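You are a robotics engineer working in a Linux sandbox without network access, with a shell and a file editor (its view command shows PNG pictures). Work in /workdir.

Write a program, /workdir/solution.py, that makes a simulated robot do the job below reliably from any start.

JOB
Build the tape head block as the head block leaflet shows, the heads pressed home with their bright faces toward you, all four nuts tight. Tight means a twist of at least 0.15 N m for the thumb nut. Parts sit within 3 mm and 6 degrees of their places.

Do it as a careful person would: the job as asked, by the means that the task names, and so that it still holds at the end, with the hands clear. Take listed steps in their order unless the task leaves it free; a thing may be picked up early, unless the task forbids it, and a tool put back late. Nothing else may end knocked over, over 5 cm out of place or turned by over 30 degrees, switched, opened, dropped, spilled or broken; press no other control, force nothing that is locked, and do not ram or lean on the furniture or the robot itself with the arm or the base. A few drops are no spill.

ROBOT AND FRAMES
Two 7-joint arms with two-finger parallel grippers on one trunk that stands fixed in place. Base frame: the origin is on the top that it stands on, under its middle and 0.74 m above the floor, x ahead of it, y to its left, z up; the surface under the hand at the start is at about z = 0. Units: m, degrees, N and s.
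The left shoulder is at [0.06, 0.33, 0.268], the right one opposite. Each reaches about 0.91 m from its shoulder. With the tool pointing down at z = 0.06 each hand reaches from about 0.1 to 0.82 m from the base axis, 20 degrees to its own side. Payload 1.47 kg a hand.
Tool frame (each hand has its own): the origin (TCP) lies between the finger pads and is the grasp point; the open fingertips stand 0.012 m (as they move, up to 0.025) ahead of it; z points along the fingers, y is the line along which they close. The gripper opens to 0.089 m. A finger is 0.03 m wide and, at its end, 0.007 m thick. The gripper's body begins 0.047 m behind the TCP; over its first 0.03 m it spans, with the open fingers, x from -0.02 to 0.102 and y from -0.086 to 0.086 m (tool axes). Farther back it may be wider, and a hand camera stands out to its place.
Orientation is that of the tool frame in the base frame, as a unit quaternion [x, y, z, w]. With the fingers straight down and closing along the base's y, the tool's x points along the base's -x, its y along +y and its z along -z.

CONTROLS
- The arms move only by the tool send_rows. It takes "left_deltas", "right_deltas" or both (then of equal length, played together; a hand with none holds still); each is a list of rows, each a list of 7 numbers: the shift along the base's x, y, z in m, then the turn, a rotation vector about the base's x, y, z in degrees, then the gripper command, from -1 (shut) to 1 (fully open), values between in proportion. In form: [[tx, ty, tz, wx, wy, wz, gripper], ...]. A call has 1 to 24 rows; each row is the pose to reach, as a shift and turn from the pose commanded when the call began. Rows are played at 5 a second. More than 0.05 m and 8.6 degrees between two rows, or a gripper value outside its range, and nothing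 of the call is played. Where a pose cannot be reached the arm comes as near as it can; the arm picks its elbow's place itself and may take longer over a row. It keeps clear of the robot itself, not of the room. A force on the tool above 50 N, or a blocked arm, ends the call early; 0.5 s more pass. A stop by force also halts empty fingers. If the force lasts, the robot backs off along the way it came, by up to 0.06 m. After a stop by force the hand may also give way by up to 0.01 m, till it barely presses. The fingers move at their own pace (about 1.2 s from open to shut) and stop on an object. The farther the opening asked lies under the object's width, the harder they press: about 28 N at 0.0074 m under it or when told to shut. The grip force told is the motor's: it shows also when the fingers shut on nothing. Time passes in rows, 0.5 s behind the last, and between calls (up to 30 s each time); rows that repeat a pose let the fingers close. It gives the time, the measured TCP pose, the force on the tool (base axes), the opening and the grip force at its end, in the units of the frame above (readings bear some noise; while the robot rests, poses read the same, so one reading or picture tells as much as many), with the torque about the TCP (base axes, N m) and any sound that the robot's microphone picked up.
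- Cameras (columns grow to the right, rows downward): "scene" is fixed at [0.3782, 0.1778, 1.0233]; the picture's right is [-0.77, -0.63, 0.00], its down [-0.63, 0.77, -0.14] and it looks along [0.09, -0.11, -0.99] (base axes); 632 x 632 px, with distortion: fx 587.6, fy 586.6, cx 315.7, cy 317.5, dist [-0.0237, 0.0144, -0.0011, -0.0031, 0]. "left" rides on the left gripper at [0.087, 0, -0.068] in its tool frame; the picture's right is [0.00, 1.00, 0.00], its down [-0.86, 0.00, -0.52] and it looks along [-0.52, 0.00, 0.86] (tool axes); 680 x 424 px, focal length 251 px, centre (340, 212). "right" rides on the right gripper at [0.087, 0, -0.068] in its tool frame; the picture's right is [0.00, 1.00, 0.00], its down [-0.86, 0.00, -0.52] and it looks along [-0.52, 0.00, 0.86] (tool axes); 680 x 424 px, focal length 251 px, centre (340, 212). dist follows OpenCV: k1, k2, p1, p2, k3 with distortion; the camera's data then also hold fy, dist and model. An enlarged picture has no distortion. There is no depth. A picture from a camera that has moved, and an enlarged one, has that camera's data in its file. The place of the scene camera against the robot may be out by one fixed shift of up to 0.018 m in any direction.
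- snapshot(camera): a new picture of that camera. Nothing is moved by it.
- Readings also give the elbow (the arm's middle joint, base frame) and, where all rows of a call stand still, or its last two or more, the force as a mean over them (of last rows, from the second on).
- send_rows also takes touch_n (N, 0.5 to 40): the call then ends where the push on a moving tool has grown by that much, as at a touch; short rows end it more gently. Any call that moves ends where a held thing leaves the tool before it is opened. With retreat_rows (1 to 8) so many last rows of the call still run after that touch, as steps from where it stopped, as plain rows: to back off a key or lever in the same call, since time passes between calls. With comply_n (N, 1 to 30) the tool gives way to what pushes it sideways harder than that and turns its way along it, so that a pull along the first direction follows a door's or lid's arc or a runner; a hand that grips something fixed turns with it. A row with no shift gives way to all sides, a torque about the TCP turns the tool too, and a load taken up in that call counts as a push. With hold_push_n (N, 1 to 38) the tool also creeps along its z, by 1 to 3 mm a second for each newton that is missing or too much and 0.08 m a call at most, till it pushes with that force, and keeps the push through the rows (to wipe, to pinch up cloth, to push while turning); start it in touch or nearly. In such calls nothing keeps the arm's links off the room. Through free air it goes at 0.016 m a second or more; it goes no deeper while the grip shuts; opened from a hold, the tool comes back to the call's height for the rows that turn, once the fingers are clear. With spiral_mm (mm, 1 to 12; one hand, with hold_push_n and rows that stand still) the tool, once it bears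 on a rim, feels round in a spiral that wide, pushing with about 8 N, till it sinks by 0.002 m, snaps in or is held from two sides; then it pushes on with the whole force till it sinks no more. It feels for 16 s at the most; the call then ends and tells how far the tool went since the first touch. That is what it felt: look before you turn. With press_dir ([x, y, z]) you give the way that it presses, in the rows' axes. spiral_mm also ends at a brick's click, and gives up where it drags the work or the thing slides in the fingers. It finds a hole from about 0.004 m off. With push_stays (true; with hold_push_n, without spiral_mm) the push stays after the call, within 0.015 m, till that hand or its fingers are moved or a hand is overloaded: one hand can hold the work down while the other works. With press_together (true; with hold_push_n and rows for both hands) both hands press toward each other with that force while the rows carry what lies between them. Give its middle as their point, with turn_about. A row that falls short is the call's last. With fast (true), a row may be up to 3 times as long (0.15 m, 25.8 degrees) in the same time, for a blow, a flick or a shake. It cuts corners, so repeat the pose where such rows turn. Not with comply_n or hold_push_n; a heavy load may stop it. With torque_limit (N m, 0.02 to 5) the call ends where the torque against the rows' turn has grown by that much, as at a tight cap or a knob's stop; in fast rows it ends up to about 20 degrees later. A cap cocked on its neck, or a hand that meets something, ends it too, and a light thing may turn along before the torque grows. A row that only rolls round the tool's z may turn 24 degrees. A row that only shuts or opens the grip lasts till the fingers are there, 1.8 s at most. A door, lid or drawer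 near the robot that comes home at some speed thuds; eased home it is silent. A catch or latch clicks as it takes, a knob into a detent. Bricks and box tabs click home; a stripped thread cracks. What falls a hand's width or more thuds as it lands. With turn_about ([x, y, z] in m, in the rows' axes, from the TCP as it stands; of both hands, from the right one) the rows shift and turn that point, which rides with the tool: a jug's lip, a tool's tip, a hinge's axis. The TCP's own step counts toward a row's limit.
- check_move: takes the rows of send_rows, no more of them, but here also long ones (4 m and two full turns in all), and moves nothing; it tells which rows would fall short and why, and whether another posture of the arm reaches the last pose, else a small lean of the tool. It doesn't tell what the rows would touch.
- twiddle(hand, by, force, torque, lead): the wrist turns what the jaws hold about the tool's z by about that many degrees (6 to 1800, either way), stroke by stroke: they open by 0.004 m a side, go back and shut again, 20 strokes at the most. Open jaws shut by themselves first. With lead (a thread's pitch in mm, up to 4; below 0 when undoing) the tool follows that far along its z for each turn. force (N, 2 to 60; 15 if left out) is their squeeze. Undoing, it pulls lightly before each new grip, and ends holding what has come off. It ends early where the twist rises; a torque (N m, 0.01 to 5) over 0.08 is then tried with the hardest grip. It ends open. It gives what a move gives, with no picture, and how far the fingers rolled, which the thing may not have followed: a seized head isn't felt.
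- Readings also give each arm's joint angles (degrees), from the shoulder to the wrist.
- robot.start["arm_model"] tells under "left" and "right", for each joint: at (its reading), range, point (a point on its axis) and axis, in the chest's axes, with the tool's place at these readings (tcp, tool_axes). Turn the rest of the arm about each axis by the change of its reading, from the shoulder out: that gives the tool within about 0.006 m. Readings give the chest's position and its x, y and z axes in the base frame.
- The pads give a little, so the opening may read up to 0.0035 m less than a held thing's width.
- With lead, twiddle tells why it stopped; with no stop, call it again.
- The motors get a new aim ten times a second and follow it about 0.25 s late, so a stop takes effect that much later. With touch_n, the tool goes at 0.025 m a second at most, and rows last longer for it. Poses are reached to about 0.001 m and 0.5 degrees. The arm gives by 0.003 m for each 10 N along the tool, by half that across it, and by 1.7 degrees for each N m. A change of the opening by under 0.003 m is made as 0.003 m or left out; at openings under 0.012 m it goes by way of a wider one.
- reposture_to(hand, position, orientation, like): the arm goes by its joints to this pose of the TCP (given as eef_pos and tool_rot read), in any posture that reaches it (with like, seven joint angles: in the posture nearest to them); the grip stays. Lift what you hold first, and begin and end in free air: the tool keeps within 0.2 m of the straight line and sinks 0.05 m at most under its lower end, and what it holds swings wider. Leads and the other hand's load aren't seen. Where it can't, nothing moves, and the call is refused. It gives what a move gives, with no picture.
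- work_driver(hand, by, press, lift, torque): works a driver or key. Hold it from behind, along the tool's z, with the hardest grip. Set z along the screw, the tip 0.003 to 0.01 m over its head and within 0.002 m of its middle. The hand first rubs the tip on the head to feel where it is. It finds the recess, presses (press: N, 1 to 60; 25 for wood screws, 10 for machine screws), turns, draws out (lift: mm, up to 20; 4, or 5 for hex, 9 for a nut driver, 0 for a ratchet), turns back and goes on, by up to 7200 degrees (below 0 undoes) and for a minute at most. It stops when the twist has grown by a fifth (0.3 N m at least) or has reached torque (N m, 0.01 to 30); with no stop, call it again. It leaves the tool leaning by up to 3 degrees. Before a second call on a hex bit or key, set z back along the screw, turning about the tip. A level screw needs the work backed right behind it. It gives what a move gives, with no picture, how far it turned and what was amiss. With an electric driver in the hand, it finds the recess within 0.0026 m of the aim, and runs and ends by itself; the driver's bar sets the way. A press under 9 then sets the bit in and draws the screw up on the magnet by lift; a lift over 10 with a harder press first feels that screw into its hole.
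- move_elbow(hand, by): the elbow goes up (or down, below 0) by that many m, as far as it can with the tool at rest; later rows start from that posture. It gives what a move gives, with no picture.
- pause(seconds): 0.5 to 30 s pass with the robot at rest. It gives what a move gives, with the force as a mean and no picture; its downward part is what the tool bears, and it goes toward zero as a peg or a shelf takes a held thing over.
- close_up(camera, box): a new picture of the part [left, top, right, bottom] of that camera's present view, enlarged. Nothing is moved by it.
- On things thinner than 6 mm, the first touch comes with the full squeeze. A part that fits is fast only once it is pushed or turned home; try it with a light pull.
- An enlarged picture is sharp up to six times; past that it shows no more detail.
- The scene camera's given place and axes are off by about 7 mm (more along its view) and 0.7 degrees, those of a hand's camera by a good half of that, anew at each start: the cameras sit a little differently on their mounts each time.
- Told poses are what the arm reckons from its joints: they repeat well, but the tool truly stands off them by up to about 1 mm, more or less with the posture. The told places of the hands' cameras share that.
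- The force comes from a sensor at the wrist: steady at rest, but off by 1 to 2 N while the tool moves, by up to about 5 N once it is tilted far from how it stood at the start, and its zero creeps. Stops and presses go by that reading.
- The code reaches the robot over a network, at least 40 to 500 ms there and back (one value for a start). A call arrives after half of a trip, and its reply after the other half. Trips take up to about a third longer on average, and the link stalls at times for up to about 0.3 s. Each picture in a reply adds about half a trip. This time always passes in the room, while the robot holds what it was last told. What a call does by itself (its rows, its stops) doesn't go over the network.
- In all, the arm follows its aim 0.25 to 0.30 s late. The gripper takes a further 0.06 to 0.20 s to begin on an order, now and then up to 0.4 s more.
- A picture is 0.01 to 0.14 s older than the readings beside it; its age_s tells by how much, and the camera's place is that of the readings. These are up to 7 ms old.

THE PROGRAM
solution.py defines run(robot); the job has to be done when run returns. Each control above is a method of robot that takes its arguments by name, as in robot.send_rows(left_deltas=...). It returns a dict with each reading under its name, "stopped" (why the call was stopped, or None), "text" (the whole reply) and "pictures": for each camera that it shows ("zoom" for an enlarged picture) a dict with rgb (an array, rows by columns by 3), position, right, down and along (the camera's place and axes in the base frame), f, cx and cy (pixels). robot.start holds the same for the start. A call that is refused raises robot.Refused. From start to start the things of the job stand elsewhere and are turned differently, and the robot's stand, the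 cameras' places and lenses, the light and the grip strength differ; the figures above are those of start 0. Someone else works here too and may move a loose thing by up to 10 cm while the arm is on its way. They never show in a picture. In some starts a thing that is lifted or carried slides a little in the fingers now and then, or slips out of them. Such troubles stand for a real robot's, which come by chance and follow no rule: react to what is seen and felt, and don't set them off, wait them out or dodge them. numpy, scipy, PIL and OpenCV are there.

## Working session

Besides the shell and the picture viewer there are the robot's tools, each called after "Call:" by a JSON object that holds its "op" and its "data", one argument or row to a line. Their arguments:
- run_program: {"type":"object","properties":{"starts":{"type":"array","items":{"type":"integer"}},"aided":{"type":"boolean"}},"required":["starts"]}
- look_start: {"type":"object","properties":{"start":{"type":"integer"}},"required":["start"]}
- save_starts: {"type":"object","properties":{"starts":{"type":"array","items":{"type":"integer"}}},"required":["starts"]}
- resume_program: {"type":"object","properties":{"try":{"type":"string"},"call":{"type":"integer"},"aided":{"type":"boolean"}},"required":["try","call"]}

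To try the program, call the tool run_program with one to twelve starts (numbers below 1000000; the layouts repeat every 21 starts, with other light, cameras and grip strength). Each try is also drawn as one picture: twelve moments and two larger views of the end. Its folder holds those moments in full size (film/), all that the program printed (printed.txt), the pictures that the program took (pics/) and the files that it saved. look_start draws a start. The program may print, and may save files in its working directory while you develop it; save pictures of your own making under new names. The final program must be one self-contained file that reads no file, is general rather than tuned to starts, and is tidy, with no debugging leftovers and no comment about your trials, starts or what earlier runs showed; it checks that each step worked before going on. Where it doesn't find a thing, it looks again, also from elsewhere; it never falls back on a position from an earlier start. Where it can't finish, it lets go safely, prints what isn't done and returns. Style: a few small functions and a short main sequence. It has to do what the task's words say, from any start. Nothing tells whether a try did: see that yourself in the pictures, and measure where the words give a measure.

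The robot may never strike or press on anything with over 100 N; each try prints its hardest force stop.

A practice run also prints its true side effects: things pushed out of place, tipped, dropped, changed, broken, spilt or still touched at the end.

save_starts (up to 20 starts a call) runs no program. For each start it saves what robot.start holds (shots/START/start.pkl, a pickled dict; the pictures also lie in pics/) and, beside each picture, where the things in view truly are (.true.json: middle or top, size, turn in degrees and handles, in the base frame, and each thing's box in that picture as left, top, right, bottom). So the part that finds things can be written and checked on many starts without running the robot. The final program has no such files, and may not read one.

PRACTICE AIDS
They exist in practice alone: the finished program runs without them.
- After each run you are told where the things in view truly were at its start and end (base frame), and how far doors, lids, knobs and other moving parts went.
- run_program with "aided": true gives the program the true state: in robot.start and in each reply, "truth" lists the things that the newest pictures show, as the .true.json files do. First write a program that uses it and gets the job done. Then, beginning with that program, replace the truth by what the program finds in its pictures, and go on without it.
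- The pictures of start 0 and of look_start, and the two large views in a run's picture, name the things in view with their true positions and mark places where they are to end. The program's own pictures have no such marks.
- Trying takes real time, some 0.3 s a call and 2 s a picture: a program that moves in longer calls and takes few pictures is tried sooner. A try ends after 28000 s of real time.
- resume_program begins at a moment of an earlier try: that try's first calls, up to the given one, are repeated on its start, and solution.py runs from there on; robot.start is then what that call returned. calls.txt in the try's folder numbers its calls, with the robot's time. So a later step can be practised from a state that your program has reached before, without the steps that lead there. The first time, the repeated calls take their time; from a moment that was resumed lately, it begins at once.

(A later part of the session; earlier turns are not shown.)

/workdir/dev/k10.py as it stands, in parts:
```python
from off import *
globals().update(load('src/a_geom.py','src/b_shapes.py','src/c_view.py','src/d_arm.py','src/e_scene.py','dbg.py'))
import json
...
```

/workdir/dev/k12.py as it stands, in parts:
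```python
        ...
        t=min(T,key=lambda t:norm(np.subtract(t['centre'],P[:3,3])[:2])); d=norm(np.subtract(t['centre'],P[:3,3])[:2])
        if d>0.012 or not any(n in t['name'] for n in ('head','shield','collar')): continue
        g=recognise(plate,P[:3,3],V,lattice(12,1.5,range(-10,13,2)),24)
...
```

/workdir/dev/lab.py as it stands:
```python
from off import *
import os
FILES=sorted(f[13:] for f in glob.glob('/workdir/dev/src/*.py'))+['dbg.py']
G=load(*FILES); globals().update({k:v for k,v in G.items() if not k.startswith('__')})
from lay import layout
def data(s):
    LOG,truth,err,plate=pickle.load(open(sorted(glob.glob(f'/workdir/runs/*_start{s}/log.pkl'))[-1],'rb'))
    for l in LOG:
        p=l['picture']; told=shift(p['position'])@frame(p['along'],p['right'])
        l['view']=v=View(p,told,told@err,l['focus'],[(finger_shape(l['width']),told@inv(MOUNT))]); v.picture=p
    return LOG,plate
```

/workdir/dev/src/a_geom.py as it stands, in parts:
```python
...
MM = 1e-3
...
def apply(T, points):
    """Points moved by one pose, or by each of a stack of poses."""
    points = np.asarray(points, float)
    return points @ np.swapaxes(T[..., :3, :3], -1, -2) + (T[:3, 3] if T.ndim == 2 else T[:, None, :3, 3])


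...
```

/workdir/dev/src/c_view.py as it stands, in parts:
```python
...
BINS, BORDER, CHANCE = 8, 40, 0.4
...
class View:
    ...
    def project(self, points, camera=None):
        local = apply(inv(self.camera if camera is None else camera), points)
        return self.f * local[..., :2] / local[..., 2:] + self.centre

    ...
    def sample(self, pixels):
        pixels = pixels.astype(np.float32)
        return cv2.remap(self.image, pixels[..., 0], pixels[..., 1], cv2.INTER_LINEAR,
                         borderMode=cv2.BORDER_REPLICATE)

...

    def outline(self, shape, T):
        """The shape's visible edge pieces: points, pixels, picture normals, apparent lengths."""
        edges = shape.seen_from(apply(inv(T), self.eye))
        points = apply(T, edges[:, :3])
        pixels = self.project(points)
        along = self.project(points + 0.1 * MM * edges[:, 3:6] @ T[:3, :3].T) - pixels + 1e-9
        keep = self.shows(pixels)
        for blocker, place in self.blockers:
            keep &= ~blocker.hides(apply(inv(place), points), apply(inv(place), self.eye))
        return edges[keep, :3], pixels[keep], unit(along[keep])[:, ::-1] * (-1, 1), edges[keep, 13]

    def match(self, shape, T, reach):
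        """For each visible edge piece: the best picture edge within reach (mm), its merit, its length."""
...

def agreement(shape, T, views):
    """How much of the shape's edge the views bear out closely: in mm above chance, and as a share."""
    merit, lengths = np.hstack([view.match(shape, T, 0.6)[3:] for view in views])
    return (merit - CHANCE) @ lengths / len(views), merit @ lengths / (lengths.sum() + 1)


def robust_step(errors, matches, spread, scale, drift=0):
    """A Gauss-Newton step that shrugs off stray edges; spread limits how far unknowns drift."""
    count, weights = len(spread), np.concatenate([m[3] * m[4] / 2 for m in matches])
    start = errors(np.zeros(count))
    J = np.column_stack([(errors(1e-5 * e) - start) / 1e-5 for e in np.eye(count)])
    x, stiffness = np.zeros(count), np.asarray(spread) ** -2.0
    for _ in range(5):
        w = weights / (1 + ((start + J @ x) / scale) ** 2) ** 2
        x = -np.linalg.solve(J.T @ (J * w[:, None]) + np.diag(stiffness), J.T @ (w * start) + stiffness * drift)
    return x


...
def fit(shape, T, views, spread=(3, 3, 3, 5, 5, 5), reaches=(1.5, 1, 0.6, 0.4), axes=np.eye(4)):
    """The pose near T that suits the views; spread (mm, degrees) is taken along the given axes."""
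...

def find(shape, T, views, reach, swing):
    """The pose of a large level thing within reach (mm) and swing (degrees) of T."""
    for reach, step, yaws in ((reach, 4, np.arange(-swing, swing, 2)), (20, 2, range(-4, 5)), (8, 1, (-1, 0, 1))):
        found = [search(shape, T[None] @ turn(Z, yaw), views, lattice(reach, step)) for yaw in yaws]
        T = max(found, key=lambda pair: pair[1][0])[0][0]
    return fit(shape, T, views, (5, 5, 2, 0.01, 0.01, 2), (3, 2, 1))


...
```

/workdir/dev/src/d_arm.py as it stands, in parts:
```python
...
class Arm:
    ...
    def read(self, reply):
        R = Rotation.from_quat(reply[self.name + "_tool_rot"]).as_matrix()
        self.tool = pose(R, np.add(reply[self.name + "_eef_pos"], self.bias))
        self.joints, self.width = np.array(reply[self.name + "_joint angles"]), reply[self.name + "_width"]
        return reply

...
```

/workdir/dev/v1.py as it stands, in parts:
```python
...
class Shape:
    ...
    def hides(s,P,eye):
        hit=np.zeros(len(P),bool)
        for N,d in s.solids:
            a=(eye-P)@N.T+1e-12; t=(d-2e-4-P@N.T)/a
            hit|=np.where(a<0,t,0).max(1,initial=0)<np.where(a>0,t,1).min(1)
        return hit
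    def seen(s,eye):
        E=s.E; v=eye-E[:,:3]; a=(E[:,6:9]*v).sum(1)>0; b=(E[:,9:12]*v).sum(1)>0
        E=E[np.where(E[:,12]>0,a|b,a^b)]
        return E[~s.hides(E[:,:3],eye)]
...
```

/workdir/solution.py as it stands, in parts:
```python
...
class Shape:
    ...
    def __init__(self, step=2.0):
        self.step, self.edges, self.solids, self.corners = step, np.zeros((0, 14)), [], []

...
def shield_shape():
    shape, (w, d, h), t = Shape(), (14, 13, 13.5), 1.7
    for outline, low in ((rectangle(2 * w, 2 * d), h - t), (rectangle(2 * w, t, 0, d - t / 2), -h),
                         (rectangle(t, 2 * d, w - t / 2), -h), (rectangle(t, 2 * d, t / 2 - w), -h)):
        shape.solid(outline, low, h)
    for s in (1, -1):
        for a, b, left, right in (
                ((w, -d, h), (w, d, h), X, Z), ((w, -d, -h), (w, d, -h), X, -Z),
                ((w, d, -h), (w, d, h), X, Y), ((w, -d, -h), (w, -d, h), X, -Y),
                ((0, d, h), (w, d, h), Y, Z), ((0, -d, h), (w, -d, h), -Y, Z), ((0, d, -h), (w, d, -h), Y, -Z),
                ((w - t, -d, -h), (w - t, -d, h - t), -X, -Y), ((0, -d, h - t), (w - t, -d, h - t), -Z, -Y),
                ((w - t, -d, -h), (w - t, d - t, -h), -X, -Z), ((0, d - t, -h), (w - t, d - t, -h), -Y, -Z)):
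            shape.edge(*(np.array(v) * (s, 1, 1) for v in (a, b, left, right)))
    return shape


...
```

View /tmp/b.png

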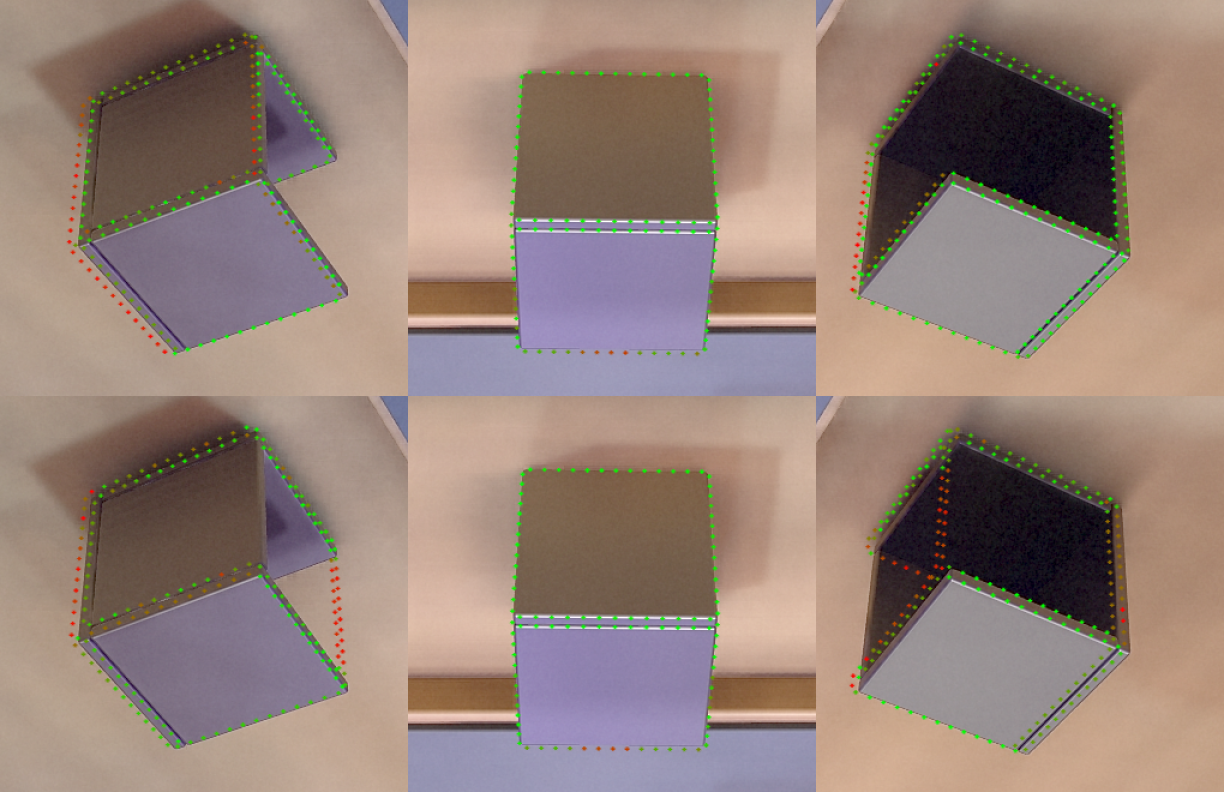

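```bash
cd /workdir/dev; python3 - <<'E'
def sub(f,a,b):
    s=open(f).read(); assert a in s,(f,a); open(f,'w').write(s.replace(a,b))
sub('src/b_shapes.py',"self.step, self.edges, self.solids, self.corners = step, np.zeros((0, 14)), [], []","self.step, self.edges, self.hollow = step, np.zeros((0, 14)), np.zeros((0, 3))\n        self.solids, self.corners = [], []")
sub('src/b_shapes.py',"""(s, 1, 1) for v in (a, b, left, right)))
""","""(s, 1, 1) for v in (a, b, left, right)))
    shape.hollow = np.array(list(product((-8, 0, 8), (-2, 3, 8), (-10, -5, 0, 5)))) * MM
""")
sub('src/c_view.py','''    def outline(self''','''    def gloom(self, shape, T):
        """A score for how dark the shape's hollow is, where it can be seen."""
        points = shape.hollow[~shape.hides(shape.hollow, apply(inv(T), self.eye))]
        light = self.sample(self.project(apply(T, points))[None]).mean(2) if len(points) else np.zeros(0)
        return 3 * np.clip(np.log(0.25 * np.median(self.image[::8, ::8]) / (light + 1)), -1, 1).sum()

    def outline(self''')
s=open('src/c_view.py').read()
a=s.index('def agreement'); b=s.index('def robust_step')
s=s[:a]+s[b:]
s=s.replace('def find(shape','''def agreement(shape, T, views):
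    """How much of the shape's edge the views bear out: in mm above chance, and as a share."""
    poses = [fit(shape, T, [view], (0.5, 0.5, 0.5, 0.2, 0.2, 0.2), (0.8, 0.5)) for view in views]
    merit, lengths = np.hstack([view.match(shape, own, 0.5)[3:] for view, own in zip(views, poses)])
    score = (merit - CHANCE) @ lengths + sum(view.gloom(shape, T) for view in views)
    return score / len(views), merit @ lengths / (lengths.sum() + 1)


def find(shape''')
open('src/c_view.py','w').write(s)
E
sed -i "s/if d>0.012 or not any(n in t\['name'\] for n in ('head','shield','collar')): continue/if d<0.012 and not any(n in t['name'] for n in ('shield','nut')): continue/" k12.py
export OMP_NUM_THREADS=1; python3 k12.py 128 135 > /tmp/o1 & python3 k12.py 133 136 > /tmp/o2; wait; cat /tmp/o1 /tmp/o2 | cut -c1-120
```

```text
== 128 [465.9  -5.1  29.4] [  0.1   0.  179.9] [ 455.3 -332.8    0.1] [   0.1    0.  -178.5] 0.74 [[0.457, -0.33, 0.133]
hum shi t  0 y   4 -> hum shi 105 0.88 t  0 y   4 [105.  89. 145.] hum sh69/90 hum sh58/180 hum sh52/180 5s
thumb n t  0 y -93 -> thumb n  55 0.86 t  0 y  -6 [132. 117. 164.] thumb 34/180 thumb 8/90 thumb 8/90 3s
thumb n t  0 y-169 -> thumb n  50 0.82 t  0 y 121 [ 94.  74. 160.] thumb 28/180 thumb 0/90 thumb -1/49 3s
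thumb n t 47 y-165 -> thumb n  41 0.83 t 48 y-180 [92. 71. 88.] thumb 17/178 nylon 9/98 thumb 7/90 3s
-       t 90 y-166 -> nylon c  -5 0.34 t 90 y  92 [136.  87.  82.] nylon -9/64 nylon -11/83 nylon -11/88 4s
thumb n t  0 y  21 -> thumb n  55 0.86 t  0 y  58 [146. 132. 190.] thumb 30/180 thumb -2/90 nylon -3/90 3s
-       t 36 y  -2 -> nylon c  -3 0.37 t 90 y  91 [108.  62.  52.] nylon -4/90 tape g-6/88 nylon -9/39 3s
-       t  0 y  21 -> erase h  -5 0.37 t 90 y-180 [36. 30. 56.] nylon -7/179 erase -8/91 erase -10/180 3s
-       t  0 y-169 -> nylon c   5 0.47 t 90 y   2 [193. 187. 206.] nylon 5/88 nylon 4/90 nylon 3/36 4s
-       t  0 y -38 -> nylon c   5 0.46 t 90 y   0 [176. 164. 195.] tape g3/87 nylon 3/90 thumb 3/1 3s
== 135 [464.1  -6.6  28.7] [ -0.1  -0.3 179.9] [ 461.3 -333.    -0.7] [  -0.1   -0.3 -179.4] 0.71 [[0.466, -0.33, 0.133]
hum shi t 90 y -22 -> hum shi  76 0.73 t 90 y -37 [67. 53. 51.] hum sh61/90 hum sh56/180 hum sh53/180 3s
thumb n t  0 y-120 -> thumb n  47 0.79 t  0 y 115 [67. 56. 90.] thumb 27/180 nylon 4/90 thumb 3/90 3s
thumb n t  0 y 119 -> thumb n  46 0.79 t  0 y  62 [ 83.  70. 106.] thumb 18/180 thumb 3/90 thumb 3/90 3s
thumb n t  0 y -34 -> thumb n  57 0.88 t  0 y 158 [ 86.  70. 126.] thumb 34/180 thumb 9/90 thumb 3/90 3s
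thumb n t  0 y 107 -> thumb n  55 0.86 t  0 y 123 [ 88.  68. 131.] thumb 34/180 thumb 3/90 thumb 1/90 3s
-       t 90 y 176 -> nylon c  -5 0.34 t 90 y 120 [92. 53. 46.] nylon -5/31 tape g-7/60 nylon -7/69 3s
-       t 90 y 178 -> nylon c  -5 0.33 t 90 y  -0 [84. 45. 34.] nylon -6/87 nylon -8/48 thumb -8/89 3s
-       t  0 y 159 -> nylon c   6 0.47 t 90 y   0 [164. 145. 173.] nylon 4/89 nylon -1/37 thumb -1/18 3s
-       t 90 y 151 -> nylon c   5 0.46 t 90 y  90 [155. 136. 176.] nylon 4/87 thumb 4/89 nylon 3/90 3s
-       t  0 y 119 -> hum shi  14 0.36 t 90 y  50 [33. 26. 54.] hum sh11/120 hum sh1/180 erase -1/180 3s
== 133 [464.2  -7.   28.8] [  0.1  -0.1 180. ] [ 424.6 -345.7   -0.6] [   0.1   -0.1 -180. ] 0.73 [[0.427, -0.341, 0.133
hum shi t  0 y 125 -> hum shi 101 0.85 t  0 y 125 [74. 68. 91.] hum sh77/180 hum sh71/90 hum sh59/90 5s
thumb n t  0 y  86 -> thumb n  56 0.87 t  0 y  72 [ 71.  61. 114.] thumb 35/180 nylon 2/90 thumb 2/90 4s
thumb n t  0 y -35 -> thumb n  53 0.84 t  0 y  89 [ 88.  78. 127.] thumb 33/180 nylon 3/90 thumb 1/90 3s
thumb n t  0 y  94 -> thumb n  57 0.88 t  0 y 141 [ 88.  73. 135.] thumb 35/180 thumb 5/90 thumb 4/90 3s
thumb n t  0 y -48 -> thumb n  48 0.80 t  0 y 120 [ 80.  72. 119.] thumb 28/180 nylon 1/90 nylon -1/90 3s
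-       t  0 y -48 -> nylon c  -3 0.36 t 90 y  -1 [71. 41. 32.] nylon -4/88 thumb -4/3 nylon -9/36 3s
-       t  0 y-152 -> thumb n   1 0.49 t112 y 180 [153. 143. 172.] nylon 1/112 nylon -0/177 nylon -1/149 3s
-       t  0 y-152 -> nylon c   6 0.47 t 90 y   0 [154. 148. 182.] thumb 6/1 nylon 4/90 thumb 4/0 3s
-       t  0 y  86 -> erase h   1 0.40 t 90 y 180 [26. 23. 42.] erase 0/90 hum sh-1/180 erase -1/180 3s
-       t  0 y 180 -> nylon c  -3 0.37 t 90 y  86 [100.  68.  69.] nylon -7/90 nylon -8/89 nylon -10/40 3s
== 136 [466.3  -5.4  28.5] [   0.    -0.  -179.9] [ 438.1 -343.2    0.8] [   0.    -0.  -179.2] 0.7 [[0.437, -0.341, 0.1
hum shi t  0 y   3 -> hum shi  71 0.82 t  0 y   3 [ 91.  77. 123.] hum sh57/180 hum sh44/90 hum sh37/90 3s
thumb n t  0 y 154 -> thumb n  45 0.77 t  0 y 143 [ 81.  71. 115.] thumb 19/180 nylon -4/90 thumb -7/54 3s
thumb n t  0 y-125 -> thumb n  47 0.79 t  0 y 119 [72. 63. 99.] thumb 25/180 nylon 1/90 nylon -2/90 3s
-       t  0 y -52 -> nylon c  -6 0.33 t 90 y  96 [97. 60. 53.] nylon -10/56 nylon -12/90 nylon -13/88 3s
thumb n t  0 y 148 -> thumb n  55 0.87 t  0 y  26 [ 90.  73. 134.] thumb 30/180 thumb 8/90 nylon -5/90 3s
thumb n t  0 y 172 -> thumb n  54 0.85 t  0 y   1 [ 84.  64. 132.] thumb 28/180 thumb -2/49 nylon -5/90 3s
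-       t 90 y 106 -> nylon c  -9 0.31 t 90 y  89 [86. 49. 38.] nylon -9/27 thumb -11/89 nylon -12/90 4s
-       t  0 y 154 -> thumb n   6 0.46 t 90 y 180 [169. 156. 187.] nylon 3/179 nylon 0/90 erase -1/90 3s
-       t 90 y  58 -> nylon c   2 0.42 t 90 y  -1 [159. 144. 170.] nylon 1/39 nylon -3/89 nylon -5/90 3s
-       t  0 y 122 -> nylon c -12 0.26 t 90 y  90 [105. 102. 131.] nylon -13/89 nylon -13/40 nylon -16/88 3s
```

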